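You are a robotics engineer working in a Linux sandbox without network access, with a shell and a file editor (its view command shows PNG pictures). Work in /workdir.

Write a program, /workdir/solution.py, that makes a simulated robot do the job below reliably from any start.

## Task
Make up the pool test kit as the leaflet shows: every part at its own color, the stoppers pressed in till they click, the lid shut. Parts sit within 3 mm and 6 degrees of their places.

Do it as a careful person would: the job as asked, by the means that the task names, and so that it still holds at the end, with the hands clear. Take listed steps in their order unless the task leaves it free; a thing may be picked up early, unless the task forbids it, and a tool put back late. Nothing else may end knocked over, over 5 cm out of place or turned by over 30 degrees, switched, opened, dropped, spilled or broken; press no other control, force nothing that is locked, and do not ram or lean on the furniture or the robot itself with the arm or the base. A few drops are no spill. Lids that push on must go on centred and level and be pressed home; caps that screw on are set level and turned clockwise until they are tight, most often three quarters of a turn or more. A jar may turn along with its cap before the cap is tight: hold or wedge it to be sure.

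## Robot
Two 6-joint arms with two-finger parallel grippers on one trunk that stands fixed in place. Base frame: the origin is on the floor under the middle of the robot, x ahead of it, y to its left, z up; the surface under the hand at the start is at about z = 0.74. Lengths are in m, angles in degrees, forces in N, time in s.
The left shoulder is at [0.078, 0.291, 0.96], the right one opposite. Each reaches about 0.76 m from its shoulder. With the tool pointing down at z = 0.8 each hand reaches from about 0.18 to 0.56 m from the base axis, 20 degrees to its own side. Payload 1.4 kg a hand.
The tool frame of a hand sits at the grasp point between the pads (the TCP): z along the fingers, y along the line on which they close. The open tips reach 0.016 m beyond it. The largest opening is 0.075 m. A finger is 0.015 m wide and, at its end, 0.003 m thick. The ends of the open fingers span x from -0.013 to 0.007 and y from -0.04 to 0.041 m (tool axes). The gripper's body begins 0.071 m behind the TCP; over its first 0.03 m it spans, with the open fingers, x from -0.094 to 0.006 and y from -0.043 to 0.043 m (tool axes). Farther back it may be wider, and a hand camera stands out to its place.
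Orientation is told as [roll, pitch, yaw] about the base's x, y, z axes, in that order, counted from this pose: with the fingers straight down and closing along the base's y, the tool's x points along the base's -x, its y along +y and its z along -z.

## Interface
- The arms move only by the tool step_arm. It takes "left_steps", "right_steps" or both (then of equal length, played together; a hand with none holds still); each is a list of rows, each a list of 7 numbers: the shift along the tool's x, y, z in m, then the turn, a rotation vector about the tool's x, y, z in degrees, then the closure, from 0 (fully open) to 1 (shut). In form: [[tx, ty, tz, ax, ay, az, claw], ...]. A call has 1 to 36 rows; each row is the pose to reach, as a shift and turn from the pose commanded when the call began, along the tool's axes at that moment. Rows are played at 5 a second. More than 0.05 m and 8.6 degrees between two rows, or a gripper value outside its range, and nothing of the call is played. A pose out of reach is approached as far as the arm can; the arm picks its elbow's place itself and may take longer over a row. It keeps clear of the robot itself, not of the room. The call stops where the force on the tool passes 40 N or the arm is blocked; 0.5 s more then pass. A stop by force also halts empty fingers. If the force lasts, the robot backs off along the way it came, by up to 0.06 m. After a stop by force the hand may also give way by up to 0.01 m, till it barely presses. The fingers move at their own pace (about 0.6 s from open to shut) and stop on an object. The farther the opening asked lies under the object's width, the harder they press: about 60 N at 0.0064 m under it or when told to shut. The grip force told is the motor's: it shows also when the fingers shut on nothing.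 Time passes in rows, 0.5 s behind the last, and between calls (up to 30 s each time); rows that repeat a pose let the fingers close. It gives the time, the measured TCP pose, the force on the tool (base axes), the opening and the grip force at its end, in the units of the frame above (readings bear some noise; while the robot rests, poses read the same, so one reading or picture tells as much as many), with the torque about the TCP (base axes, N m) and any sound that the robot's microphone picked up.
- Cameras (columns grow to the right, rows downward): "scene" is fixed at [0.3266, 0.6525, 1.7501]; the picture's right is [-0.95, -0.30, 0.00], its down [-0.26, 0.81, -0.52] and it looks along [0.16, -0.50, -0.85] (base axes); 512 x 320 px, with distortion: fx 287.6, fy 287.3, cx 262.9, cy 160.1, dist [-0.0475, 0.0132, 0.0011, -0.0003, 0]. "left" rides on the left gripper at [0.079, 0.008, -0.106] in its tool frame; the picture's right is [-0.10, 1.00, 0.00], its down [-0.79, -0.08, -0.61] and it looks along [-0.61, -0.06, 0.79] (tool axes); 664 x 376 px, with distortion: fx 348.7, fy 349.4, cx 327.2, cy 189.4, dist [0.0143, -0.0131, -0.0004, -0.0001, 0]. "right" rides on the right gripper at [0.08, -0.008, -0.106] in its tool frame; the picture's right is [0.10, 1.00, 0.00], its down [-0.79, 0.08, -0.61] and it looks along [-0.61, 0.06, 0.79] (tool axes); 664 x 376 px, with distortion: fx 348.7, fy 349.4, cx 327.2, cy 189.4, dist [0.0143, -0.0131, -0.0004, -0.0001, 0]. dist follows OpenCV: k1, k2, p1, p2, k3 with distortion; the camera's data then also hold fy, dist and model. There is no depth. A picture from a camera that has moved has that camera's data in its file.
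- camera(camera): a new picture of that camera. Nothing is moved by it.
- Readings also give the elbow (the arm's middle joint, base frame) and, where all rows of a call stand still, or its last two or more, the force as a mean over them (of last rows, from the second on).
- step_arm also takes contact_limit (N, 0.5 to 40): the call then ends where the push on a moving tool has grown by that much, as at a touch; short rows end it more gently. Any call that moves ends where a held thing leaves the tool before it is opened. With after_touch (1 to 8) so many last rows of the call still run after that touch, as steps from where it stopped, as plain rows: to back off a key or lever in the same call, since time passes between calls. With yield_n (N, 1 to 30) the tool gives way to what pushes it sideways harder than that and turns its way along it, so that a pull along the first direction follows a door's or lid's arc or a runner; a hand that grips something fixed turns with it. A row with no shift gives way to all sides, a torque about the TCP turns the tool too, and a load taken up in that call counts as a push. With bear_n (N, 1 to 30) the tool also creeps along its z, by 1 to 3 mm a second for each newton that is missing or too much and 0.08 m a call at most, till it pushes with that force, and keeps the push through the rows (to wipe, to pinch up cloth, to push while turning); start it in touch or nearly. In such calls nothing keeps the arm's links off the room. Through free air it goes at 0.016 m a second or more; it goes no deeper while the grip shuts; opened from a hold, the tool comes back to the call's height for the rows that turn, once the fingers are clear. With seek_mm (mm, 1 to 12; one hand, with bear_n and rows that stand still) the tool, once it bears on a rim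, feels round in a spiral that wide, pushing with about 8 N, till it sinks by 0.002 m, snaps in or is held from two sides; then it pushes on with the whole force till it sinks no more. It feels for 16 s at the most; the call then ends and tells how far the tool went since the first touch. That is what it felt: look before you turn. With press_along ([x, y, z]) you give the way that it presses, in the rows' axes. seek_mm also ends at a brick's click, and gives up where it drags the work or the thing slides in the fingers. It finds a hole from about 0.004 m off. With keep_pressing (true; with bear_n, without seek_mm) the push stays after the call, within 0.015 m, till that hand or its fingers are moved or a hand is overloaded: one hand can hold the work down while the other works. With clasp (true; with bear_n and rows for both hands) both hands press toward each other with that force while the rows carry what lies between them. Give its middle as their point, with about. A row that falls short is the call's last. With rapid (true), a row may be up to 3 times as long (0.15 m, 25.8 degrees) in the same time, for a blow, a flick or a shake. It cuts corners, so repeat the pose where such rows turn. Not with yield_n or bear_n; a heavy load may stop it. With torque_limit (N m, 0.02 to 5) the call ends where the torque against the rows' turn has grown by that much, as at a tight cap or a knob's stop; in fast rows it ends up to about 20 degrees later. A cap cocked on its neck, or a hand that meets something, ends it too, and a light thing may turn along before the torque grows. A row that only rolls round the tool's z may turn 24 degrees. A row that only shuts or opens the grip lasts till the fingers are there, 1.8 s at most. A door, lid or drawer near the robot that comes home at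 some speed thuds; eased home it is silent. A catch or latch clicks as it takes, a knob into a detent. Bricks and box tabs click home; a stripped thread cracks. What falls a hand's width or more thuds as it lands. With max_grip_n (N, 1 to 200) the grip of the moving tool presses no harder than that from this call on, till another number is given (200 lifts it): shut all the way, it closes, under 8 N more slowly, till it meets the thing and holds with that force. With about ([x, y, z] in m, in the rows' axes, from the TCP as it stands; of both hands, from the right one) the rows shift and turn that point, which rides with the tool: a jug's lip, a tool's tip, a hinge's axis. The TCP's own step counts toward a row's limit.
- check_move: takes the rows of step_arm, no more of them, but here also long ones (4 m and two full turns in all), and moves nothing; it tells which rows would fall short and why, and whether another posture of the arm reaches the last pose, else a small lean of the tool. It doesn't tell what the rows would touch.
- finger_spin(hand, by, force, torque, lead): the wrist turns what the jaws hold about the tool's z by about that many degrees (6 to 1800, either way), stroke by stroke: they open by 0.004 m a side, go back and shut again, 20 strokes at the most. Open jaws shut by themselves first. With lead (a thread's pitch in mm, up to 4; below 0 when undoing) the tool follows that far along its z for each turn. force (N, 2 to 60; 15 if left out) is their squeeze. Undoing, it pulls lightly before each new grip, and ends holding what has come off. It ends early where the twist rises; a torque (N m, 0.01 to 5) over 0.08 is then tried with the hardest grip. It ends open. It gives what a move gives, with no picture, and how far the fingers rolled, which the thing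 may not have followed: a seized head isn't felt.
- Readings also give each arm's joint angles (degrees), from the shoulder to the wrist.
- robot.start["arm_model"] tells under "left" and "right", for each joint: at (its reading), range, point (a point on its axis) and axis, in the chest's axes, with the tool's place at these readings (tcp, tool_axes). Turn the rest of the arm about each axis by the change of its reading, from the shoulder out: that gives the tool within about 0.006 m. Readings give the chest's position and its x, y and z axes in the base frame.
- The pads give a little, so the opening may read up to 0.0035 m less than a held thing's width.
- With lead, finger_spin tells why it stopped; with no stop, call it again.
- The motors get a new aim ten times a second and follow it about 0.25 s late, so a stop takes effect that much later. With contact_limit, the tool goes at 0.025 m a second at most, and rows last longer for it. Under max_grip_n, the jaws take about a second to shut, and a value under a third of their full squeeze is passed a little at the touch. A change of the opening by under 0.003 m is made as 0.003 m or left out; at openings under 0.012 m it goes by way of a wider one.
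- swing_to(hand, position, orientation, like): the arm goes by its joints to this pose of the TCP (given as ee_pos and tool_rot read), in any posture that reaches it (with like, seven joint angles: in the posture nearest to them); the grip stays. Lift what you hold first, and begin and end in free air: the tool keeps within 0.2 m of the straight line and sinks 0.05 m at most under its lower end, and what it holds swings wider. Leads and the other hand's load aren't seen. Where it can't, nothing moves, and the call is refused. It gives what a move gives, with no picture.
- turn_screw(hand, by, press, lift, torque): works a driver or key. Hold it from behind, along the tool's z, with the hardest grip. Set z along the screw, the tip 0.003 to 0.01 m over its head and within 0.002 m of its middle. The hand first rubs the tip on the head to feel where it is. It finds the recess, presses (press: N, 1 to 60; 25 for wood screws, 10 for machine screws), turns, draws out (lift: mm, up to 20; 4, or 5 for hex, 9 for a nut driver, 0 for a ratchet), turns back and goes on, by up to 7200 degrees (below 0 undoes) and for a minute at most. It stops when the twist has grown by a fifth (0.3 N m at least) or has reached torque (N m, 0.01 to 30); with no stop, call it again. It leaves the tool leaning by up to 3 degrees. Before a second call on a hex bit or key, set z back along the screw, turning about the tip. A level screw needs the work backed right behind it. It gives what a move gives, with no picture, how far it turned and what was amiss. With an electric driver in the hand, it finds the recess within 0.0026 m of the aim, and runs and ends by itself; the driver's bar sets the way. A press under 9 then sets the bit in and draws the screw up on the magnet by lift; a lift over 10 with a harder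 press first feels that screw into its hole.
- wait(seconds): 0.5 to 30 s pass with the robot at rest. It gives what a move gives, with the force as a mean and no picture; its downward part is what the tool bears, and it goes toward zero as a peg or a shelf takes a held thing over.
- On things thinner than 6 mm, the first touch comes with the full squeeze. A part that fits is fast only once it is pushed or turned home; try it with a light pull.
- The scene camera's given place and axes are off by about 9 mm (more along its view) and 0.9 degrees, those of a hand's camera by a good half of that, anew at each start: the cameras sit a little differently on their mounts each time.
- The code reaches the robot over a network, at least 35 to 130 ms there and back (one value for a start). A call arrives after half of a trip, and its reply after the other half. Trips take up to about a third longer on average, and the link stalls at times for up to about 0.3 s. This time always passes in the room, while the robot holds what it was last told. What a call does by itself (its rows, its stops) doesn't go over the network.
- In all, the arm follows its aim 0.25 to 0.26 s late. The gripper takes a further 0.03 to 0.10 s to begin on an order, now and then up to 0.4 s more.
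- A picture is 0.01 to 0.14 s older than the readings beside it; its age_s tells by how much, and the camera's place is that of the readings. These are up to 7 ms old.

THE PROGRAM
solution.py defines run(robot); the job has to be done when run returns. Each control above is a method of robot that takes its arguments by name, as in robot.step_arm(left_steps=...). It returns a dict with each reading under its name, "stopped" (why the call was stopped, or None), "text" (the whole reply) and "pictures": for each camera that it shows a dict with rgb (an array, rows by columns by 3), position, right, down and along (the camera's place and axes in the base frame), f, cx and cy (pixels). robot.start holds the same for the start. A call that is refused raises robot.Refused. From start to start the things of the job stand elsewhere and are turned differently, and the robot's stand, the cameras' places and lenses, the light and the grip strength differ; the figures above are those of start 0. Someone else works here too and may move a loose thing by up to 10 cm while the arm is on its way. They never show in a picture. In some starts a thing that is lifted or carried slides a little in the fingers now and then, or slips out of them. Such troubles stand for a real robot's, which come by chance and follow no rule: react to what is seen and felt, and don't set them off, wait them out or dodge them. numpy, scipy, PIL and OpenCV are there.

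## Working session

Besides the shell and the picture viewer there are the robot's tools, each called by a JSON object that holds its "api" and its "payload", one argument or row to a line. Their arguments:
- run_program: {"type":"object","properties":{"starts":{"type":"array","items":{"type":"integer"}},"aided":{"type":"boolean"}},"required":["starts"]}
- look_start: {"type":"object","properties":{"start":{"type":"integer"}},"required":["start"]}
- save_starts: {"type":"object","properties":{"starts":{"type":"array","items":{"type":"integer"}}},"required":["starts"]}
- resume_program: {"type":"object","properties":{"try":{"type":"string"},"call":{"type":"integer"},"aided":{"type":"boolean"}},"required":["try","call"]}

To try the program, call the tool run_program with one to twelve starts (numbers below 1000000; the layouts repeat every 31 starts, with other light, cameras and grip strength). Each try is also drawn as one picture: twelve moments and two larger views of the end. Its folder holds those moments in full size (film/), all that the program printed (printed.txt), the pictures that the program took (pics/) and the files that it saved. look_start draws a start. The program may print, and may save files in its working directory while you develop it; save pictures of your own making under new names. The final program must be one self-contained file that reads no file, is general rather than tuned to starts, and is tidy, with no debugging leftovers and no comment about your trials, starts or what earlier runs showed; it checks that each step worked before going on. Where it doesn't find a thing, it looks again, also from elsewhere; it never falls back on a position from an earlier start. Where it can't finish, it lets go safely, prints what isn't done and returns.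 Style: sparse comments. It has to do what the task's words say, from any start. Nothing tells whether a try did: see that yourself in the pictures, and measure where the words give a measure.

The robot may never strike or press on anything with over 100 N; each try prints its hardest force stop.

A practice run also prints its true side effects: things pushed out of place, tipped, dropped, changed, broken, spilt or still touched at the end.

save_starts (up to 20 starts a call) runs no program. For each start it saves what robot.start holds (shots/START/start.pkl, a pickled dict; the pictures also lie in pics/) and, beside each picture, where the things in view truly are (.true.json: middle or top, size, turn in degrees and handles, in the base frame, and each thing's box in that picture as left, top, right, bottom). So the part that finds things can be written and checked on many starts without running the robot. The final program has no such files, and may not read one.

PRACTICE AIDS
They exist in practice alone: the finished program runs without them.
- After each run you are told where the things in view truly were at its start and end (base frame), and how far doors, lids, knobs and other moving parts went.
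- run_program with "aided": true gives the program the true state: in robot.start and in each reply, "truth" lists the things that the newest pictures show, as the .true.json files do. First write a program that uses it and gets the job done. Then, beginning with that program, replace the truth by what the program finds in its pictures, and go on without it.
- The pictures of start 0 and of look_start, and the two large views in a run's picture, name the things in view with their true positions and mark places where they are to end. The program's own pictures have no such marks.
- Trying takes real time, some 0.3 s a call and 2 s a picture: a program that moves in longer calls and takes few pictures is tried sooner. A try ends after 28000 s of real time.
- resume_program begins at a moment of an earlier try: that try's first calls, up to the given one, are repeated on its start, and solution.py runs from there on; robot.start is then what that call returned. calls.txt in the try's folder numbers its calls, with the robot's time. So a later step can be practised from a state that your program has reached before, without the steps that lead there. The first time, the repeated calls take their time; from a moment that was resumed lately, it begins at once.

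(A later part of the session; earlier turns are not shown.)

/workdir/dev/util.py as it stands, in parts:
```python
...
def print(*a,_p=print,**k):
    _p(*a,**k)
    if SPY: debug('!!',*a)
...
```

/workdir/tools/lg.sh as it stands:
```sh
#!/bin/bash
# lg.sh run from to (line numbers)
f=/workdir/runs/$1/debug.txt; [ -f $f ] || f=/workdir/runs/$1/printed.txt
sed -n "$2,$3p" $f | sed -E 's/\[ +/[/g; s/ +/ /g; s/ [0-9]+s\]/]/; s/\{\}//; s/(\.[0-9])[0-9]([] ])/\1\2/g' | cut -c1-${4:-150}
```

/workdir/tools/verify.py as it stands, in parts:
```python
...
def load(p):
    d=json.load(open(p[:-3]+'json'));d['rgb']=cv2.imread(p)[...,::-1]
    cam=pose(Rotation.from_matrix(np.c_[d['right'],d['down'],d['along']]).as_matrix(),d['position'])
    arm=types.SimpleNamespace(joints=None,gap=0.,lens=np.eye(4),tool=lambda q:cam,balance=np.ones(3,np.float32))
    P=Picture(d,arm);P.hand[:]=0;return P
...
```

{"api": "run_program", "payload": {
  "starts": [74,78,79,80,81,82,83,84],
  "aided": true
}}

```text
start 74: the program ran to its end; ended at 1171 s after 676 calls; force stops 0; side effects: none; picture: runs/066_start74/film.png
truly, at the start (base frame, m): green reagent bottle middle [0.511, 0.155, 0.782], turned 107.0 degrees; red reagent bottle middle [0.51, 0.21, 0.782], turned -22.0 degrees; purple reagent bottle middle [0.436, 0.398, 0.782], turned -111.0 degrees; yellow reagent bottle middle [0.589, 0.387, 0.782], turned -4.0 degrees; black reagent bottle middle [0.301, 0.383, 0.782], turned 100.0 degrees; blue reagent bottle middle [0.331, 0.316, 0.782], turned -167.0 degrees; pink reagent bottle middle [0.37, 0.252, 0.782], turned 153.0 degrees; orange reagent bottle middle [0.568, 0.32, 0.782], turned 17.0 degrees; large brown reagent bottle middle [0.627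, -0.289, 0.788], turned 76.0 degrees; large white reagent bottle middle [0.618, -0.407, 0.788], turned -37.0 degrees; twin comparator block middle [0.406, -0.49, 0.78], turned 26.0 degrees; red color slide middle [0.402, -0.269, 0.79], turned -118.0 degrees; yellow color slide middle [0.425, -0.224, 0.79], turned -118.0 degrees; sample tube middle [0.67, -0.149, 0.778], turned 48.0 degrees; stirrer middle [0.38, -0.314, 0.792], turned -118.0 degrees; red stopper middle [0.317, -0.42, 0.751], turned -12.0 degrees
truly, at the end (base frame, m): green reagent bottle middle [0.445, 0.047, 0.786], turned 115.0 degrees; red reagent bottle middle [0.498, 0.093, 0.786], turned -33.0 degrees; purple reagent bottle middle [0.445, -0.045, 0.786], turned -173.0 degrees; yellow reagent bottle middle [0.496, -0.043, 0.786], turned -28.0 degrees; black reagent bottle middle [0.497, 0.001, 0.786], turned 8.0 degrees; blue reagent bottle middle [0.445, 0.001, 0.786], turned 132.0 degrees; pink reagent bottle middle [0.446, 0.094, 0.786], turned 110.0 degrees; orange reagent bottle middle [0.497, 0.047, 0.786], turned -26.0 degrees; large brown reagent bottle middle [0.494, -0.089, 0.792], turned 154.0 degrees; large white reagent bottle middle [0.493, -0.141, 0.792], turned 11.0 degrees; twin comparator block middle [0.389, -0.023, 0.784], turned -90.0 degrees; red color slide middle [0.389, -0.009, 0.796], turned -91.0 degrees; yellow color slide middle [0.389, -0.037, 0.796], turned -90.0 degrees; sample tube middle [0.442, -0.089, 0.782], turned 31.0 degrees; stirrer middle [0.441, -0.14, 0.79], turned -90.0 degrees; red stopper middle [0.39, 0.017, 0.827], turned 86.0 degrees
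truly, parts that move: test kit lid turns from 0 (shut) to 110 (open) degrees: 110 at the start, -0 to 110 on the way, -0 at the end
yellow stopper: it was not between the fingers.
The kit is made up and its lid is shut.

start 78: the program ran to its end; ended at 1114 s after 633 calls; force stops 0; side effects: none; picture: runs/066_start78/film.png
truly, at the start (base frame, m): green reagent bottle middle [0.555, 0.274, 0.782], turned -107.0 degrees; red reagent bottle middle [0.457, 0.337, 0.782], turned 69.0 degrees; purple reagent bottle middle [0.335, 0.271, 0.782], turned -104.0 degrees; yellow reagent bottle middle [0.482, 0.213, 0.782], turned 74.0 degrees; black reagent bottle middle [0.306, 0.153, 0.782], turned -134.0 degrees; blue reagent bottle middle [0.555, 0.168, 0.782], turned 166.0 degrees; pink reagent bottle middle [0.574, 0.381, 0.782], turned 165.0 degrees; orange reagent bottle middle [0.622, 0.262, 0.782], turned 92.0 degrees; large brown reagent bottle middle [0.682, -0.204, 0.788], turned 34.0 degrees; large white reagent bottle middle [0.385, -0.237, 0.788], turned -112.0 degrees; twin comparator block middle [0.688, -0.403, 0.78], turned 13.0 degrees; red color slide middle [0.493, -0.299, 0.79], turned -117.0 degrees; yellow color slide middle [0.517, -0.255, 0.79], turned -117.0 degrees; sample tube middle [0.305, -0.186, 0.778], turned -147.0 degrees; stirrer middle [0.472, -0.345, 0.792], turned -117.0 degrees; red stopper middle [0.259, -0.212, 0.751], turned -87.0 degrees
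truly, at the end (base frame, m): green reagent bottle middle [0.443, 0.047, 0.786], turned -145.0 degrees; red reagent bottle middle [0.495, 0.093, 0.786], turned 20.0 degrees; purple reagent bottle middle [0.443, -0.046, 0.786], turned -134.0 degrees; yellow reagent bottle middle [0.495, -0.046, 0.786], turned 44.0 degrees; black reagent bottle middle [0.495, 0.001, 0.786], turned -122.0 degrees; blue reagent bottle middle [0.443, 0.0, 0.786], turned -152.0 degrees; pink reagent bottle middle [0.443, 0.093, 0.786], turned 85.0 degrees; orange reagent bottle middle [0.495, 0.046, 0.786], turned 63.0 degrees; large brown reagent bottle middle [0.492, -0.091, 0.792], turned 2.0 degrees; large white reagent bottle middle [0.492, -0.142, 0.792], turned -72.0 degrees; twin comparator block middle [0.388, -0.024, 0.784], turned -90.0 degrees; red color slide middle [0.388, -0.01, 0.796], turned -90.0 degrees; yellow color slide middle [0.388, -0.039, 0.796], turned -90.0 degrees; sample tube middle [0.441, -0.09, 0.782], turned -146.0 degrees; stirrer middle [0.44, -0.141, 0.79], turned -81.0 degrees; red stopper middle [0.388, 0.016, 0.827], turned -96.0 degrees
The kit is made up and its lid is shut.

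start 79: the program ran to its end; ended at 1181 s after 665 calls; force stops 0; side effects: none; picture: runs/066_start79/film.png
truly, at the start (base frame, m): green reagent bottle middle [0.489, 0.274, 0.782], turned 166.0 degrees; red reagent bottle middle [0.487, 0.368, 0.782], turned -82.0 degrees; purple reagent bottle middle [0.606, 0.308, 0.782], turned 123.0 degrees; yellow reagent bottle middle [0.301, 0.215, 0.782], turned 26.0 degrees; black reagent bottle middle [0.376, 0.176, 0.782], turned -26.0 degrees; blue reagent bottle middle [0.52, 0.15, 0.782], turned -170.0 degrees; pink reagent bottle middle [0.449, 0.192, 0.782], turned -87.0 degrees; orange reagent bottle middle [0.573, 0.101, 0.782], turned -44.0 degrees; large brown reagent bottle middle [0.303, -0.121, 0.788], turned -172.0 degrees; large white reagent bottle middle [0.693, -0.324, 0.788], turned 14.0 degrees; twin comparator block middle [0.701, -0.198, 0.78], turned -19.0 degrees; red color slide middle [0.431, -0.329, 0.79], turned -116.0 degrees; yellow color slide middle [0.453, -0.284, 0.79], turned -116.0 degrees; sample tube middle [0.302, -0.181, 0.778], turned 62.0 degrees; stirrer middle [0.411, -0.375, 0.792], turned -116.0 degrees; red stopper middle [0.286, -0.388, 0.751], turned 170.0 degrees
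truly, at the end (base frame, m): green reagent bottle middle [0.443, -0.004, 0.786], turned 129.0 degrees; red reagent bottle middle [0.495, 0.044, 0.786], turned -149.0 degrees; purple reagent bottle middle [0.443, -0.096, 0.786], turned 75.0 degrees; yellow reagent bottle middle [0.495, -0.094, 0.786], turned -21.0 degrees; black reagent bottle middle [0.495, -0.049, 0.786], turned -44.0 degrees; blue reagent bottle middle [0.443, -0.049, 0.786], turned 163.0 degrees; pink reagent bottle middle [0.443, 0.043, 0.786], turned -124.0 degrees; orange reagent bottle middle [0.495, -0.003, 0.786], turned -2.0 degrees; large brown reagent bottle middle [0.491, -0.142, 0.792], turned -149.0 degrees; large white reagent bottle middle [0.492, -0.192, 0.792], turned -33.0 degrees; twin comparator block middle [0.387, -0.074, 0.784], turned -90.0 degrees; red color slide middle [0.388, -0.06, 0.796], turned -90.0 degrees; yellow color slide middle [0.387, -0.088, 0.796], turned -90.0 degrees; sample tube middle [0.441, -0.141, 0.782], turned 54.0 degrees; stirrer middle [0.44, -0.191, 0.79], turned -82.0 degrees; red stopper middle [0.387, -0.034, 0.827], turned -77.0 degrees
blue: it was not between the fingers.
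block: it was not as it had been seen.
The kit is made up and its lid is shut.

start 80: the program ran to its end; ended at 1162 s after 646 calls; force stops 0; side effects: none; picture: runs/066_start80/film.png
truly, at the start (base frame, m): green reagent bottle middle [0.339, 0.416, 0.782], turned -43.0 degrees; red reagent bottle middle [0.339, 0.504, 0.782], turned 142.0 degrees; purple reagent bottle middle [0.319, 0.31, 0.782], turned 137.0 degrees; yellow reagent bottle middle [0.27, 0.43, 0.782], turned -96.0 degrees; black reagent bottle middle [0.411, 0.423, 0.782], turned -84.0 degrees; blue reagent bottle middle [0.435, 0.532, 0.782], turned -167.0 degrees; pink reagent bottle middle [0.193, 0.439, 0.782], turned 139.0 degrees; orange reagent bottle middle [0.235, 0.515, 0.782], turned -54.0 degrees; large brown reagent bottle middle [0.589, -0.035, 0.788], turned -27.0 degrees; twin comparator block middle [0.446, -0.311, 0.78], turned 37.0 degrees; red color slide middle [0.462, -0.131, 0.79], turned -104.0 degrees; yellow color slide middle [0.474, -0.083, 0.79], turned -104.0 degrees; sample tube middle [0.69, -0.161, 0.778], turned -30.0 degrees; stirrer middle [0.452, -0.18, 0.792], turned -104.0 degrees; red stopper middle [0.293, -0.24, 0.751], turned -99.0 degrees; yellow stopper middle [0.316, -0.141, 0.751], turned -124.0 degrees
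truly, at the end (base frame, m): green reagent bottle middle [0.393, 0.196, 0.786], turned -84.0 degrees; purple reagent bottle middle [0.393, 0.105, 0.786], turned 116.0 degrees; yellow reagent bottle middle [0.445, 0.105, 0.786], turned -166.0 degrees; black reagent bottle middle [0.445, 0.15, 0.786], turned -135.0 degrees; blue reagent bottle middle [0.393, 0.151, 0.786], turned 133.0 degrees; pink reagent bottle middle [0.392, 0.243, 0.786], turned 48.0 degrees; orange reagent bottle middle [0.445, 0.197, 0.786], turned -165.0 degrees; large brown reagent bottle middle [0.442, 0.06, 0.792], turned -88.0 degrees; large white reagent bottle middle [0.443, 0.009, 0.792], turned 98.0 degrees; twin comparator block middle [0.338, 0.126, 0.784], turned -90.0 degrees; red color slide middle [0.338, 0.14, 0.796], turned -90.0 degrees; yellow color slide middle [0.339, 0.112, 0.796], turned -90.0 degrees; sample tube middle [0.392, 0.06, 0.782], turned -20.0 degrees; stirrer middle [0.391, 0.008, 0.79], turned -81.0 degrees; red stopper middle [0.338, 0.166, 0.827], turned -69.0 degrees; yellow stopper middle [0.339, 0.086, 0.827], turned -66.0 degrees
The kit is made up and its lid is shut.

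start 81: the program ran to its end; ended at 1337 s after 764 calls; force stops 0; side effects: none; picture: runs/066_start81/film.png
truly, at the start (base frame, m): green reagent bottle middle [0.501, 0.27, 0.782], turned -132.0 degrees; red reagent bottle middle [0.636, 0.334, 0.782], turned 36.0 degrees; purple reagent bottle middle [0.429, 0.304, 0.782], turned 94.0 degrees; yellow reagent bottle middle [0.57, 0.307, 0.782], turned 18.0 degrees; black reagent bottle middle [0.551, 0.396, 0.782], turned -24.0 degrees; blue reagent bottle middle [0.369, 0.113, 0.782], turned -69.0 degrees; pink reagent bottle middle [0.635, 0.24, 0.782], turned -145.0 degrees; orange reagent bottle middle [0.431, 0.387, 0.782], turned -57.0 degrees; large brown reagent bottle middle [0.389, -0.22, 0.788], turned -158.0 degrees; large white reagent bottle middle [0.771, -0.16, 0.788], turned 21.0 degrees; twin comparator block middle [0.36, -0.357, 0.78], turned -13.0 degrees; red color slide middle [0.525, -0.172, 0.79], turned -114.0 degrees; yellow color slide middle [0.545, -0.126, 0.79], turned -114.0 degrees; sample tube middle [0.683, -0.11, 0.778], turned 1.0 degrees; red stopper middle [0.361, -0.108, 0.751], turned -51.0 degrees; yellow stopper middle [0.391, -0.159, 0.751], turned 141.0 degrees
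truly, at the end (base frame, m): green reagent bottle middle [0.495, 0.148, 0.786], turned -160.0 degrees; red reagent bottle middle [0.546, 0.193, 0.786], turned -33.0 degrees; purple reagent bottle middle [0.494, 0.056, 0.786], turned 66.0 degrees; yellow reagent bottle middle [0.546, 0.055, 0.786], turned -21.0 degrees; black reagent bottle middle [0.547, 0.101, 0.786], turned -83.0 degrees; blue reagent bottle middle [0.494, 0.1, 0.786], turned -67.0 degrees; pink reagent bottle middle [0.495, 0.193, 0.786], turned -63.0 degrees; orange reagent bottle middle [0.547, 0.148, 0.786], turned -105.0 degrees; large brown reagent bottle middle [0.543, 0.008, 0.792], turned 172.0 degrees; large white reagent bottle middle [0.543, -0.04, 0.792], turned 43.0 degrees; twin comparator block middle [0.439, 0.076, 0.784], turned -90.0 degrees; red color slide middle [0.439, 0.09, 0.796], turned -89.0 degrees; yellow color slide middle [0.439, 0.061, 0.796], turned -90.0 degrees; sample tube middle [0.491, 0.009, 0.782], turned -28.0 degrees; stirrer middle [0.49, -0.041, 0.79], turned -92.0 degrees; red stopper middle [0.439, 0.116, 0.827], turned -88.0 degrees
truly, parts that move: test kit lid turns from 0 (shut) to 110 (open) degrees: 110 at the start, 110 to 110 on the way, 110 at the end
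brown: the case was not where it had been.
brown: the case was not where it had been.
stirrer: it has come to lean.
The kit is made up and its lid is shut.

start 82: the program ran to its end; ended at 1194 s after 684 calls; force stops 0; side effects: none; picture: runs/066_start82/film.png
truly, at the start (base frame, m): green reagent bottle middle [0.38, 0.326, 0.782], turned 1.0 degrees; purple reagent bottle middle [0.273, 0.405, 0.782], turned -20.0 degrees; yellow reagent bottle middle [0.357, 0.373, 0.782], turned 168.0 degrees; black reagent bottle middle [0.438, 0.425, 0.782], turned 67.0 degrees; blue reagent bottle middle [0.396, 0.533, 0.782], turned -45.0 degrees; pink reagent bottle middle [0.481, 0.296, 0.782], turned 165.0 degrees; orange reagent bottle middle [0.573, 0.201, 0.782], turned 176.0 degrees; large brown reagent bottle middle [0.642, -0.187, 0.788], turned -105.0 degrees; large white reagent bottle middle [0.717, -0.178, 0.788], turned -67.0 degrees; twin comparator block middle [0.377, -0.364, 0.78], turned -5.0 degrees; red color slide middle [0.45, -0.204, 0.79], turned -65.0 degrees; yellow color slide middle [0.429, -0.158, 0.79], turned -65.0 degrees; sample tube middle [0.227, -0.371, 0.778], turned 170.0 degrees; stirrer middle [0.472, -0.248, 0.792], turned -65.0 degrees; red stopper middle [0.293, -0.235, 0.751], turned 83.0 degrees; yellow stopper middle [0.368, -0.127, 0.751], turned -157.0 degrees
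truly, at the end (base frame, m): green reagent bottle middle [0.393, 0.148, 0.786], turned -39.0 degrees; red reagent bottle middle [0.445, 0.195, 0.786], turned -79.0 degrees; purple reagent bottle middle [0.393, 0.057, 0.786], turned -119.0 degrees; yellow reagent bottle middle [0.445, 0.056, 0.786], turned 159.0 degrees; black reagent bottle middle [0.445, 0.102, 0.786], turned 17.0 degrees; blue reagent bottle middle [0.393, 0.102, 0.786], turned -124.0 degrees; pink reagent bottle middle [0.393, 0.194, 0.786], turned 106.0 degrees; orange reagent bottle middle [0.445, 0.148, 0.786], turned -175.0 degrees; large brown reagent bottle middle [0.441, 0.012, 0.792], turned -34.0 degrees; large white reagent bottle middle [0.442, -0.039, 0.792], turned -47.0 degrees; twin comparator block middle [0.338, 0.076, 0.784], turned -90.0 degrees; red color slide middle [0.338, 0.091, 0.796], turned -90.0 degrees; yellow color slide middle [0.337, 0.062, 0.796], turned -90.0 degrees; sample tube middle [0.391, 0.011, 0.782], turned -159.0 degrees; red stopper middle [0.338, 0.116, 0.827], turned 124.0 degrees; yellow stopper middle [0.338, 0.036, 0.827], turned -117.0 degrees
truly, parts that move: test kit lid turns from 0 (shut) to 110 (open) degrees: 110 at the start, 24.4 to 110 on the way, 110 at the end
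stirrer: it sits askew.
The kit is made up and its lid is shut.

start 83: the program ran to its end; ended at 1040 s after 644 calls; force stops 0; side effects: none; picture: runs/066_start83/film.png
truly, at the start (base frame, m): green reagent bottle middle [0.481, 0.339, 0.782], turned 34.0 degrees; red reagent bottle middle [0.621, 0.422, 0.782], turned -8.0 degrees; purple reagent bottle middle [0.345, 0.039, 0.782], turned -148.0 degrees; yellow reagent bottle middle [0.636, 0.335, 0.782], turned -168.0 degrees; black reagent bottle middle [0.356, 0.268, 0.782], turned 146.0 degrees; blue reagent bottle middle [0.705, 0.491, 0.782], turned -98.0 degrees; pink reagent bottle middle [0.711, 0.25, 0.782], turned -26.0 degrees; orange reagent bottle middle [0.455, 0.388, 0.782], turned -81.0 degrees; large brown reagent bottle middle [0.588, -0.148, 0.788], turned 2.0 degrees; large white reagent bottle middle [0.375, -0.327, 0.788], turned 177.0 degrees; twin comparator block middle [0.392, -0.163, 0.78], turned -90.0 degrees; red color slide middle [0.496, -0.209, 0.79], turned -85.0 degrees; yellow color slide middle [0.491, -0.159, 0.79], turned -85.0 degrees; sample tube middle [0.668, -0.185, 0.778], turned -6.0 degrees; stirrer middle [0.502, -0.258, 0.792], turned -85.0 degrees; red stopper middle [0.314, -0.254, 0.751], turned 106.0 degrees
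truly, at the end (base frame, m): green reagent bottle middle [0.494, 0.148, 0.786], turned 3.0 degrees; red reagent bottle middle [0.546, 0.194, 0.786], turned -69.0 degrees; purple reagent bottle middle [0.494, 0.055, 0.786], turned -129.0 degrees; yellow reagent bottle middle [0.546, 0.054, 0.786], turned 151.0 degrees; black reagent bottle middle [0.546, 0.1, 0.786], turned 125.0 degrees; blue reagent bottle middle [0.494, 0.101, 0.786], turned -149.0 degrees; pink reagent bottle middle [0.494, 0.194, 0.786], turned 3.0 degrees; orange reagent bottle middle [0.546, 0.147, 0.786], turned -101.0 degrees; large brown reagent bottle middle [0.543, 0.009, 0.792], turned 61.0 degrees; large white reagent bottle middle [0.542, -0.041, 0.792], turned -138.0 degrees; twin comparator block middle [0.438, 0.076, 0.784], turned -90.0 degrees; red color slide middle [0.438, 0.091, 0.796], turned -91.0 degrees; yellow color slide middle [0.439, 0.061, 0.796], turned -91.0 degrees; sample tube middle [0.491, 0.01, 0.782], turned -5.0 degrees; stirrer middle [0.49, -0.04, 0.79], turned -51.0 degrees; red stopper middle [0.439, 0.116, 0.827], turned 124.0 degrees
The kit is made up and its lid is shut.

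start 84: the program ran to its end; ended at 1124 s after 656 calls; force stops 0; side effects: none; picture: runs/066_start84/film.png
truly, at the start (base frame, m): green reagent bottle middle [0.397, 0.324, 0.782], turned 61.0 degrees; red reagent bottle middle [0.504, 0.289, 0.782], turned -115.0 degrees; purple reagent bottle middle [0.337, 0.267, 0.782], turned -143.0 degrees; yellow reagent bottle middle [0.236, 0.365, 0.782], turned 89.0 degrees; black reagent bottle middle [0.332, 0.193, 0.782], turned 26.0 degrees; blue reagent bottle middle [0.437, 0.171, 0.782], turned 91.0 degrees; pink reagent bottle middle [0.507, 0.391, 0.782], turned -26.0 degrees; orange reagent bottle middle [0.525, 0.214, 0.782], turned 119.0 degrees; large brown reagent bottle middle [0.637, -0.257, 0.788], turned -144.0 degrees; twin comparator block middle [0.355, -0.328, 0.78], turned -79.0 degrees; red color slide middle [0.501, -0.281, 0.79], turned -100.0 degrees; yellow color slide middle [0.51, -0.232, 0.79], turned -100.0 degrees; sample tube middle [0.489, -0.462, 0.778], turned -107.0 degrees; red stopper middle [0.26, -0.399, 0.751], turned -156.0 degrees; yellow stopper middle [0.268, -0.292, 0.751], turned 148.0 degrees; teal stopper middle [0.27, -0.461, 0.751], turned -108.0 degrees
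truly, at the end (base frame, m): green reagent bottle middle [0.393, 0.046, 0.786], turned 21.0 degrees; red reagent bottle middle [0.445, 0.094, 0.786], turned -163.0 degrees; purple reagent bottle middle [0.393, -0.044, 0.786], turned 178.0 degrees; yellow reagent bottle middle [0.445, -0.045, 0.786], turned -40.0 degrees; black reagent bottle middle [0.446, 0.001, 0.786], turned 17.0 degrees; blue reagent bottle middle [0.393, 0.0, 0.786], turned 72.0 degrees; pink reagent bottle middle [0.393, 0.092, 0.786], turned -95.0 degrees; orange reagent bottle middle [0.444, 0.046, 0.786], turned 100.0 degrees; large brown reagent bottle middle [0.443, -0.091, 0.792], turned -93.0 degrees; large white reagent bottle middle [0.442, -0.142, 0.792], turned -35.0 degrees; twin comparator block middle [0.337, -0.024, 0.784], turned -90.0 degrees; red color slide middle [0.337, -0.009, 0.796], turned -89.0 degrees; yellow color slide middle [0.337, -0.038, 0.796], turned -91.0 degrees; sample tube middle [0.391, -0.09, 0.782], turned -56.0 degrees; stirrer middle [0.39, -0.141, 0.79], turned -70.0 degrees; red stopper middle [0.337, 0.016, 0.827], turned -4.0 degrees
truly, parts that move: test kit lid turns from 0 (shut) to 110 (open) degrees: 110 at the start, 110 to 110 on the way, 110 at the end
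The kit is made up and its lid is shut.
```

```bash
cd /workdir && python3 - <<'E'
import pickle,glob
for r in sorted(glob.glob('runs/066_*')):
    L=pickle.load(open(r+'/log.pkl','rb'));T=L['truth']
    print(r[5:],{n.replace(' reagent bottle','').replace(' color',''):(t.get('tilt')) for n,t in T.items() if t.get('tilt')},[ (n,t['centre']) for n,t in T.items() if 'stopper' in n and abs(t['centre'][2]-(.823 if 'teal' in n else .827))>.001], T.get('test kit lid',{}).get('now'))
E
grep -n -E "!!" runs/066_start8[12]/debug.txt runs/066_start7[49]/debug.txt | cut -c1-120
```

```text
066_start74 {'slotted lateral': 1} [('yellow stopper', [0.387, -0.068, 0.851])] -0.0
066_start78 {} [('yellow stopper', [0.388, -0.344, 0.751])] None
066_start79 {} [] None
066_start80 {} [('yellow stopper', [0.316, -0.141, 0.751])] None
066_start81 {} [] 110.0
066_start82 {} [('yellow stopper', [0.368, -0.127, 0.751]), ('teal stopper', [0.316, -0.167, 0.751])] 110.0
066_start83 {} [('yellow stopper', [0.326, -0.126, 0.751])] None
066_start84 {'slotted lateral': 1} [('yellow stopper', [0.268, -0.292, 0.751]), ('teal stopper', [0.27, -0.461, 0.751])] 110.0
runs/066_start81/debug.txt:122:[257 86s] !! brown: the case was not where it had been.
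runs/066_start81/debug.txt:130:[279 90s] !! brown: the case was not where it had been.
runs/066_start81/debug.txt:492:[718 237s] !! stirrer: it has come to lean.
runs/066_start81/debug.txt:522:[763 242s] !! The kit is made up and its lid is shut.
runs/066_start82/debug.txt:228:[394 102s] !! stirrer: it sits askew.
runs/066_start82/debug.txt:452:[683 207s] !! The kit is made up and its lid is shut.
runs/066_start74/debug.txt:380:[567 131s] !! yellow stopper: it was not between the fingers.
runs/066_start74/debug.txt:448:[675 157s] !! The kit is made up and its lid is shut.
runs/066_start79/debug.txt:146:[274 89s] !! blue: it was not between the fingers.
runs/066_start79/debug.txt:285:[493 184s] !! block: it was not as it had been seen.
runs/066_start79/debug.txt:422:[664 215s] !! The kit is made up and its lid is shut.
```

```bash
cd /workdir && cat src/j_sight.py
```

```text
# ---------------------------------------------------------------- measuring at close range

# How well a part's pose in the tool is known: across the pads, along them, and along them once it may have slid.
PINNED = sigmas((0, 0.7, 0), (0.6, 0, 0.8))
FRESH, LOOSE = sigmas((1.5, 0, 1.5), (0, 1, 0)), sigmas((3, 0, 3), (0, 5, 0))
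PICTURE_ERROR = covariance(sigmas(0.3, 0.15))


def unspun(part, frame, like):
    """A round part's turn about its axis means nothing, so it is kept as it was."""
    return frame @ standing(0, 0, -yaw_of(inv(like) @ frame) * part.round, 0)


class Gauge(Planner):
    """Measures parts on the table, in the fingers and in their seats.

    A hand's own camera hardly sees how a part swings between its fingers, so the other hand may watch from the side.
    """

    def __init__(self, robot):
        super().__init__(robot)
        self.carrier = self.watcher = self.held = self.gripped = None

    def sight(self, picture, part, prior, solids):
        """Fits a part that rests near `prior`."""
        lean = 2.3 if part in self.rack.members or part.sunk else 0.3
        middle = shift(*apply(prior, part.height / 2 * UP * (lean_of(prior) > 0.5)))
        doubt = spread_at(sigmas((6, 6, 1.5), (lean, lean, 6)), inv(middle) @ prior)
        fit, _ = fit_along(picture, part, prior, doubt, solids)
        draw('see', picture, [fit])
        debug(' seen', fit.share, fit.hits, six_of(inv(prior) @ fit.pose) * 1e3)
        return unspun(part, fit.pose, prior), fit

    def sight_any_way_up(self, picture, part, prior, solids):
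        """A stopper looks much alike however it rests, so where it fits poorly its other stances are tried."""
        seen, fit = self.sight(picture, part, prior, solids)
        if part.clicks and not part.sunk and 0.15 < fit.share < 0.6:
            place = shift(*apply(seen, part.height / 2 * UP)[:2], TABLE)
            best = max((self.sight(picture, part, place @ stance, solids)
                        for stance in itertools.chain(*part.stances(20))), key=lambda other: other[1].score)
            if best[1].share > 0.6 and best[1].score > 1.4 * fit.score:
                return best
        return seen, fit

    def fit_slid(self, picture, part, tool, solids, hidden):
        """The best fit among the ways in which the part may have slid in the fingers of `tool`."""
        starts = [shift(*-slid * tool[2, :3]) @ pose(turn([0, swing, 0])) @ self.held
                  for slid in (0, 0.007, 0.014) for swing in rad([0, 12, -12, 25, -25])]
        return max((fit_part(picture, part, tool @ held, spread_at(PINNED + LOOSE, held), solids, [COARSE], hidden)
                    for held in starts), key=lambda fit: fit.score)

    def measure_held(self, picture, part):
        """Corrects the part's pose in the fingers; tells whether it may have slid."""
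        held, doubt = self.gripped
        hidden, solids = np.zeros_like(picture.hand), self.socket(part)
        spread = doubt + spread_at(PINNED, held) + PICTURE_ERROR
        fit, slip = fit_along(picture, part, picture.tool @ held, spread, solids, hidden)
        self.gripped = held @ slip, doubt
        debug(' held', fit.share, fit.hits, fit.swell, six_of(inv(picture.tool @ held) @ fit.pose) * 1e3, true_of(part))
        self.held = unspun(part, inv(picture.tool) @ fit.pose, held) if fit.share > 0.25 else held
        draw('held', picture, [fit])
        if self.watcher or part.snug or fit.share > 0.55:
            return False
        other = self.fit_slid(picture, part, picture.tool, solids, hidden)
        return fit.hits < 10 or other.share > 1.3 * fit.share + 0.08

    def sight_case(self, picture, solids):
        """Notes where the rings put the case for this arm as it stands; tells whether they were found."""
        arm = picture.arm
        prior, doubt = arm.case_seen = arm.case_seen or (self.case, covariance(sigmas(4, 0.6)))
        rings = fit_case(picture, prior, doubt + play_covariance(picture, prior), solids, WIDE_AND_NARROW)
        debug(' case', arm.name, rings.share, rings.hits, six_of(inv(self.case) @ rings.pose) * 1e3)
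        draw('case', picture, [rings])
        if rings.hits > 15 and rings.share > 0.55:
            arm.case_seen = rings.pose, rings.covariance
            change = six_of(inv(self.case) @ rings.pose)
            if rings.hits > 60 and (np.linalg.norm(change[:2]) > 0.005 or abs(change[5]) > rad(1.2)):
                self.set_case(rings.pose)
        steepness = unit(picture.eye - apply(prior, PLATE * UP))[2]
        return rings.share > min(0.4, 0.8 * steepness) or rings.tried < 40

    def find_filled_case(self, picture):
        """Looks for the case by the colours of what is in it, then by what shows of its rings; gives a Fit or None."""
        contents = Group('kit', {part: inv(self.case) @ part.pose for part in self.parts.values() if part.sunk})
        stances = [standing(0, 0, yaw_of(self.case) + yaw, 0) for yaw in rad(np.arange(-24, 25, 4))]
        search = Search([picture], self.case[:2, 3] - 0.28, self.case[:2, 3] + 0.28, [])
        for guess in [self.case, *(search.guesses(contents, stances, 4, [], False) if contents.members else ())]:
            solids = [piece for part, place in contents.members.items() for piece in part.solids(guess @ place)]
            fit = fit_case(picture, guess, sigmas((10, 10, 2), (0.6, 0.6, 6)), solids, WIDE_AND_NARROW)
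            if fit.hits > 40 and fit.share > 0.7:
                return fit
        return None

    def sight_seat(self, picture, part, frame):
        """The part's seat as this picture shows it, while the part is at `frame`."""
        base = picture.arm.case_seen[0]
        if part.host:
            base = base @ part.host.seat
            host = fit_part(picture, part.host, base, sigmas((0.7, 0.7, 0.3), (0.25, 0.25, 0.4)),
                            part.solids(frame) + self.things(part, part.host) + case_solids(self.case))
            debug(' host', host.share, host.hits, six_of(inv(base) @ host.pose) * 1e3)
            draw('host', picture, [host])
            if host.share > 0.4:
                base = unspun(part.host, host.pose, base)
        return base @ part.seat

    def post_watcher(self, arm, part, tools, sides):
        """Brings the other camera to one of these sides of the fingers, which will take these poses."""
        other = self.other(arm)
        points = apply(self.seat_of(part), np.outer(part.depth + np.array([0.006, part.height / 2, part.height]), UP))
        swept = [piece for joints in arm.joints_for(np.array(tools)) for piece in arm_solids(arm, joints)]
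        joints, cameras = self.views(other, points[1], 0.15, 0.36, 3000, swept)
        rays = cameras[:, :3, 3] - points[1]
        shown = unhidden(cameras[:, None, :3, 3], points, self.opaque(part)).mean(1)
        merit = np.inner(unit(rays), sides).max(1) * shown ** 2 * np.minimum(0.22 / np.linalg.norm(rays, axis=1), 1)
        apart = link_points(other, joints)[:, :, None] - np.array([frame[:3, 3] for frame, _, _ in swept])
        merit *= np.clip(np.linalg.norm(apart, axis=-1).min((1, 2)) / 0.19, 0, 1) ** 2
        for k in np.argsort(0.04 * travel(other.joints, joints) - merit)[:3]:
            try:
                other.claw = 1.0
                self.move(other, joints[k])
            except Trouble:
                continue
            debug(' watcher', merit[k], shown[k], rays[k])
            self.watcher = other
            return

    def watch(self, part, frame):
        """The watcher's picture, without what the other hand hides."""
        picture, arm = self.watcher.look(), self.other(self.watcher)
        picture.paint(picture.hand, hand_pieces(arm.gap), arm.tool(), 4)
        self.sight_case(picture, part.solids(frame) + self.things(part))
        return picture

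    def measure_from_side(self, part):
        arm = self.carrier
        picture = self.watch(part, arm.tool() @ self.held)
        (own_case, own_doubt), (case, doubt) = arm.case_seen, self.watcher.case_seen
        tool = case @ inv(own_case) @ arm.tool()
        self.held = self.gripped[0]
        prior, solids = tool @ self.held, self.opaque(part)
        loose, own_doubt = spread_at(LOOSE, self.held), spread_at(own_doubt, inv(case) @ prior)
        doubt = loose + spread_at(PINNED, self.held) + own_doubt + spread_at(doubt, inv(case) @ prior) + PICTURE_ERROR
        fit, _ = fit_along(picture, part, prior, doubt, solids)
        if fit.share < 0.55:
            fit = max(fit, self.fit_slid(picture, part, tool, solids, None), key=lambda fit: fit.score)
        seen = six_of(inv(prior) @ unspun(part, fit.pose, prior))
        debug(' side', fit.share, fit.hits, fit.swell, seen * 1e3)
        draw('side', picture, [fit])
        if fit.share > 0.45 and fit.hits > 8:
            depth = np.r_[0.03 * unit(apply(inv(prior), picture.eye)), 0, 0, 0]
            gain = inv(doubt + inv(fit.information) + np.outer(depth, depth))
            frame = arm.tool() @ self.held
            arm.case_seen = frame @ step(-own_doubt @ gain @ seen) @ inv(frame) @ own_case, arm.case_seen[1]
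            self.gripped = self.held @ step(loose @ gain @ seen), loose - loose @ gain @ loose

    def tab_shows(self, angle):
        """Looks from either side whether the lid stands at this angle."""
        place = lid_frame(self.case, angle) @ Tab.place
        for arm in self.arms:
            joints, cameras = self.views(arm, place[:3, 3], 0.2, 0.4, 2000)
            rays = unit(cameras[:, :3, 3] - place[:3, 3]) @ self.case[:3, :3]
            wanted = unit(np.array([-np.sin(angle), arm.side, 1]))
            for picture in self.tour(arm, list(joints[np.argsort(-rays @ wanted)[:1]])):
                fit = fit_part(picture, Tab('tab'), place, sigmas(4, 1))
                debug(' tab', angle, fit.share, fit.hits, six_of(inv(place) @ fit.pose) * 1e3, true_of(self.parts['stirrer']))
                draw('lid', picture, [fit])
                if fit.share > 0.5 and fit.hits > 15 and np.linalg.norm((fit.pose - place)[:3, 3]) < 0.012:
                    return True
        return False

    def seating(self, arm, part):
        """The part's pose in its seat's frame as the hands see it now, or None if it is not seen there."""
        pictures = [self.watch(part, part.pose)] if self.watcher else []
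        pictures.append(arm.look())
        if not self.sight_case(pictures[-1], self.things()):
            return None
        return self.fit_in_seat(part, pictures, [self.sight_seat(picture, part, part.pose) for picture in pictures])

    def inspect(self, part):
        """The same, from views chosen for it."""
        points = apply(self.seat_of(part), np.outer(np.linspace(0.55, 1, 4) * part.height, UP))
        pictures, seats = self.survey(points, sharp=0.19, most=3, screens=self.opaque(part)), []
        for picture in pictures:
            picture.arm.case_seen = None
            self.sight_case(picture, self.things())
            seats.append(self.sight_seat(picture, part, part.pose))
        return self.fit_in_seat(part, pictures, seats)

    def fit_in_seat(self, part, pictures, seats):
        solids = self.opaque(part) + self.socket(part)

        def fit_from(offset):
            doubt, fits = covariance(sigmas((1.2, 1.2, 4), (3, 3, 3) if part.snug else 1)), []
            for picture, seat in zip(pictures, seats):
                fits.append(fit_part(picture, part, seat @ offset, doubt, solids))
                if fits[-1].share > 0.3:
                    offset, doubt = inv(seat) @ fits[-1].pose, fits[-1].covariance + 2 * PICTURE_ERROR
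            return (sum(fit.hits for fit in fits) + 3) / (sum(fit.tried for fit in fits) + 5), offset, fits

        share, offset, fits = fit_from(np.eye(4))
        if share < 0.55:
            lean, rise = (0.4, 0.004) if part.clicks else (0.1, 0.0)
            starts = [shift(z=z) for z in (0.007, 0.014, part.depth)]
            if part.snug:
                starts += [step([0, 0, rise, lean * np.cos(a), lean * np.sin(a), 0]) for a in rad(np.r_[0:360:60])]
            best = max(map(fit_from, starts), key=lambda result: result[0])
            if best[0] > share + 0.15:
                share, offset, fits = best
        for picture, fit in zip(pictures, fits):  # dev
            draw('done' + picture.arm.name, picture, [fit])
        debug(' done', share, [(fit.hits, fit.tried) for fit in fits], six_of(offset) * 1e3, true_of(part))
        return unspun(part, offset, np.eye(4)) if share > 0.3 and sum(fit.hits for fit in fits) > 3 else None
```

```bash
cd /workdir && tools/lg.sh 066_start81 108 140 140; echo ...; grep -n -E "stirrer|done" runs/066_start81/debug.txt | sed -n '12,40p' | grep -E "0\.79|stirrer" | cut -c1-190; tools/lg.sh 066_start81 486 493 190; echo; tools/lg.sh 066_start82 222 229 190
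```

```text
[227] case right 0.0 0 [0. 0. 0. 0. 0. -0.]
[227] done 0.895 [(14, np.int64(14))] [0.2 -0.4 0.6 5.9 3.5 -0. ] true [0.542, -0.04, 0.792] tilt 0 z [0.744, 0.8]
[227] plan 2.255 entry 0.014 own 1.0 station 0 1
[227] brown left tilt 50.0 0.036 lid False open 0.06
[231] seen 0.768 86 [0.7 -3.1 -0.1 -1.3 5.3 0.5]
[234] seen 0.541 59 [-2.2 2.1 0.2 -1.1 4.2 -37.0]
[235] gap 35.0 [-0.6 0.2 0.8]
[238] held 0.383 41 0.051 [-2.3 0. -0.1 -8.6 14.7 2.9 ] true [0.389, -0.221, 0.9] tilt 0 z [0.852, 0.948]
[238] plan 3.066 entry 0.0 own 0.0 station 0 1
[242] held 0.439 47 -0.177 [-2.5 -0.1 -0.2 -4.0 15.4 1.0] true [0.54, 0.007, 0.8] tilt 2 z [0.792, 0.889]
[242] case left 0.615 8 [0.1 0.5 0.4 0.1 0.2 0.3]
[242] rel [0.9 -1.5 35.6 -0.6 -3.7 4.4]
[245] held 0.411 46 -0.216 [-0.9 -0.6 -0.8 -12.3 5.5 2.9] true [0.54, 0.009, 0.826] tilt 2 z [0.777, 0.874]
[245] case left 0.3 16 [2.1 -0.2 -1.2 -4.1 2.9 3.8]
[257] !! brown: the case was not where it had been.
[260] held 0.704 76 0.256 [-1.9 0.2 0.0 2.7 -1.7 -0.5] true [0.384, 0.085, 1.002] tilt 83 z [0.977, 1.027]
[260] plan 2.234 entry 0.0 own 0.0 station 0 1
[264] held 0.352 38 -0.282 [-2.1 -0.0 -0.3 -2.5 13.8 0.6] true [0.539, 0.007, 0.838] tilt 1 z [0.79, 0.886]
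[264] case left 0.353 6 [-0.8 -0.1 -2.4 1.4 0.4 -0.5]
[264] rel [-0.7 -1.8 44.1 -5.5 13.8 0.0]
[267] held 0.438 49 -0.563 [0.2 -0.2 -1.5 1.3 5.5 -0.8] true [0.538, 0.008, 0.826] tilt 1 z [0.777, 0.874]
[267] case left 0.4 20 [1.0 -0.4 -0.5 -1.0 0.4 0.6]
[279] !! brown: the case was not where it had been.
[284] held 0.454 49 -0.002 [-2.2 -0.0 -0.0 -2.8 9.7 0.7] true [0.305, -0.004, 0.802] tilt 1 z [0.754, 0.851]
[285] set [-4.0 4.8 1.0]
[288] survey 5 0.0 0.0
[304] candidates brown ['0.8 0.304,-0.005 0', '0.0 0.282,-0.004 2', '0.0 0.316,0.008 2']
[304] plan 1.419 entry 0.003 own 0.0 station 0 1
[304] brown left tilt 30.0 0.036 lid False open 0.06
[308] seen 0.805 103 [0.0 -2.5 0.0 -0.7 3.8 1.4]
[311] seen 0.779 95 [1.3 0.9 -0.4 -0.0 1.5 -41.9]
[312] gap 34.3 [-0.8 1.3 -0.1]
[315] held 0.583 70 -0.079 [-0.5 -0.1 -0.2 -2.7 16.7 0.6] true [0.313, -0.013, 0.897] tilt 0 z [0.849, 0.945]
...
255:[468 129s]  done 0.772 [(40, np.int64(56)), (45, np.int64(53))] [ 0.5   0.12 -0.13 -5.46  7.05 -0.  ] true [0.491, -0.04, 0.79] tilt 0 z [0.744, 0.836]
399:[608 215s]  done 0.892 [(26, np.int64(29)), (29, np.int64(31))] [-0.01 -0.5  -0.54 -0.36 -1.37 -5.88] true [0.438, 0.062, 0.796] tilt 0 z [0.752, 0.84]
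428:[640 219s]  done 0.9 [(27, np.int64(29)), (24, np.int64(26))] [-0.19 -0.18 -0.41  4.77  1.34  9.44] true [0.438, 0.09, 0.796] tilt 0 z [0.752, 0.84]
491:[718 237s]  done 0.407 [(32, np.int64(54)), (22, np.int64(44)), (2, np.int64(42))] [ 1.14  0.59 -4.48 -0.19 60.55 -0.17] true [0.492, -0.04, 0.79] tilt 0 z [0.744, 0.836]
492:[718 237s] !! stirrer: it has come to lean.
494:[718 239s] stirrer right tilt 25.0 0.014 lid False open 0.038
517:[750 241s]  done 0.663 [(26, np.int64(45)), (40, np.int64(54))] [ 0.7   0.06 -1.09 -4.89 10.59  0.03] true [0.491, -0.041, 0.79] tilt 0 z [0.744, 0.836]
[705] press 0.036 [-0.7 1.0 3.3] [0.1 0.5 15.2] snap
[708] survey 3 0.0 0.0
[718] case left 0.889 24 [2.4 -0.0 -0.4 -1.8 2.3 0.4]
[718] case left 0.556 5 [1.2 0.1 1.6 -1.9 -0.1 1.8]
[718] case right 0.696 94 [2.9 3.4 0.7 -0.9 -1.5 6.9]
[718] done 0.407 [(32, np.int64(54)), (22, np.int64(44)), (2, np.int64(42))] [1.1 0.5 -4.4 -0.1 60.5 -0.1] true [0.492, -0.04, 0.7] tilt 0 z [0.744, 0.836]
[718] !! stirrer: it has come to lean.
[718] plan 0.571 entry 0.065 own 0.5 station 0 1

[385] dab (0, 0) [2.7 1.4 -0.9] [1.4 0.6 5.4]
[386] dab (0, 0) [-0.5 0.2 -9.4] [1.2 -0.7 0.8]
[387] down [-0.1 0.6 0.0] [0.6 0.6 5.5]
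[392] case left 1.0 34 [-1.1 -0.0 -0.0 0.0 -0.3 2.6]
[394] case right 1.0 128 [0.9 -0.2 0.1 -2.0 -1.7 -0.3]
[394] done 0.713 [(35, np.int64(54)), (44, np.int64(56))] [0.2 -0.4 0.9 -74.2 65.2 1.6] true [0.393, -0.037, 0.7] tilt 7 z [0.743, 0.837]
[394] !! stirrer: it sits askew.
[394] plan 0.107 entry 0.073 own 0.0 station 0 1
```

```bash
cd /workdir && for f in runs/06[2-6]_*/debug.txt; do grep -B1 -E "!! (stirrer|.*slide|.*stopper): it (sits askew|has come)" $f | grep done | sed -E "s/np.int64//g; s/ +/ /g; s/true \[[^]]*\]//; s/z \[.*//; s|^|${f:5:11} |" | cut -c1-170; done; echo; for f in runs/06[56]_*/debug.txt; do echo -n "${f:5:11} "; grep -E "\] stirrer (left|right)|!! stirrer" $f | sed -E 's/.*tilt ([0-9]+).*/\1/; s/.*!! stirrer: //' | tr '\n' ' '; echo; done
```

```text
062_start62 [391 93s] done 0.652 [(27, (54)), (45, (56))] [ 0.34 -0.47 0.66 -4.74 -74.16 -1.41]  tilt 5 
062_start68 [674 187s] done 0.807 [(49, (54)), (47, (52)), (31, (50))] [ 0.69 1.87 -2.22 12.41 45.62 -0.02]  tilt 0 
062_start68 [706 191s] done 0.853 [(39, (45)), (45, (52))] [ 0.33 0.39 -0.36 87.28 -89.26 2.63]  tilt 8 
062_start68 [739 195s] done 0.831 [(29, (31)), (42, (53))] [ -0.34 0.35 -0.3 84.23 -58.89 2.04]  tilt 7 
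062_start68 [773 199s] done 0.818 [(29, (31)), (40, (52))] [ -0. -0.51 -0.47 47.34 -85.42 0.16]  tilt 7 
065_start72 [388 112s] done 0.86 [(45, (52)), (44, (50))] [ 0.22 0.69 -0.97 12.05 -57.47 -0.29]  tilt 4 
065_start76 [389 103s] done 0.845 [(48, (52)), (42, (53))] [-0.08 -0.41 -0.45 1.12 70.86 -0.62]  tilt 4 
066_start81 [718 237s] done 0.407 [(32, (54)), (22, (44)), (2, (42))] [ 1.14 0.59 -4.48 -0.19 60.55 -0.17]  tilt 0 
066_start82 [394 102s] done 0.713 [(35, (54)), (44, (56))] [ 0.27 -0.48 0.93 -74.23 65.24 1.66]  tilt 7 

065_start64 35 
065_start68 15 
065_start72 20 it sits askew. 15 
065_start73 40 
065_start74 
065_start75 15 
065_start76 15 it sits askew. 20 
065_start77 20 
066_start74 15 
066_start78 15 
066_start79 15 
066_start80 15 
066_start81 20 it has come to lean. 25 
066_start82 15 it sits askew. 15 
066_start83 15 
066_start84 15 
```

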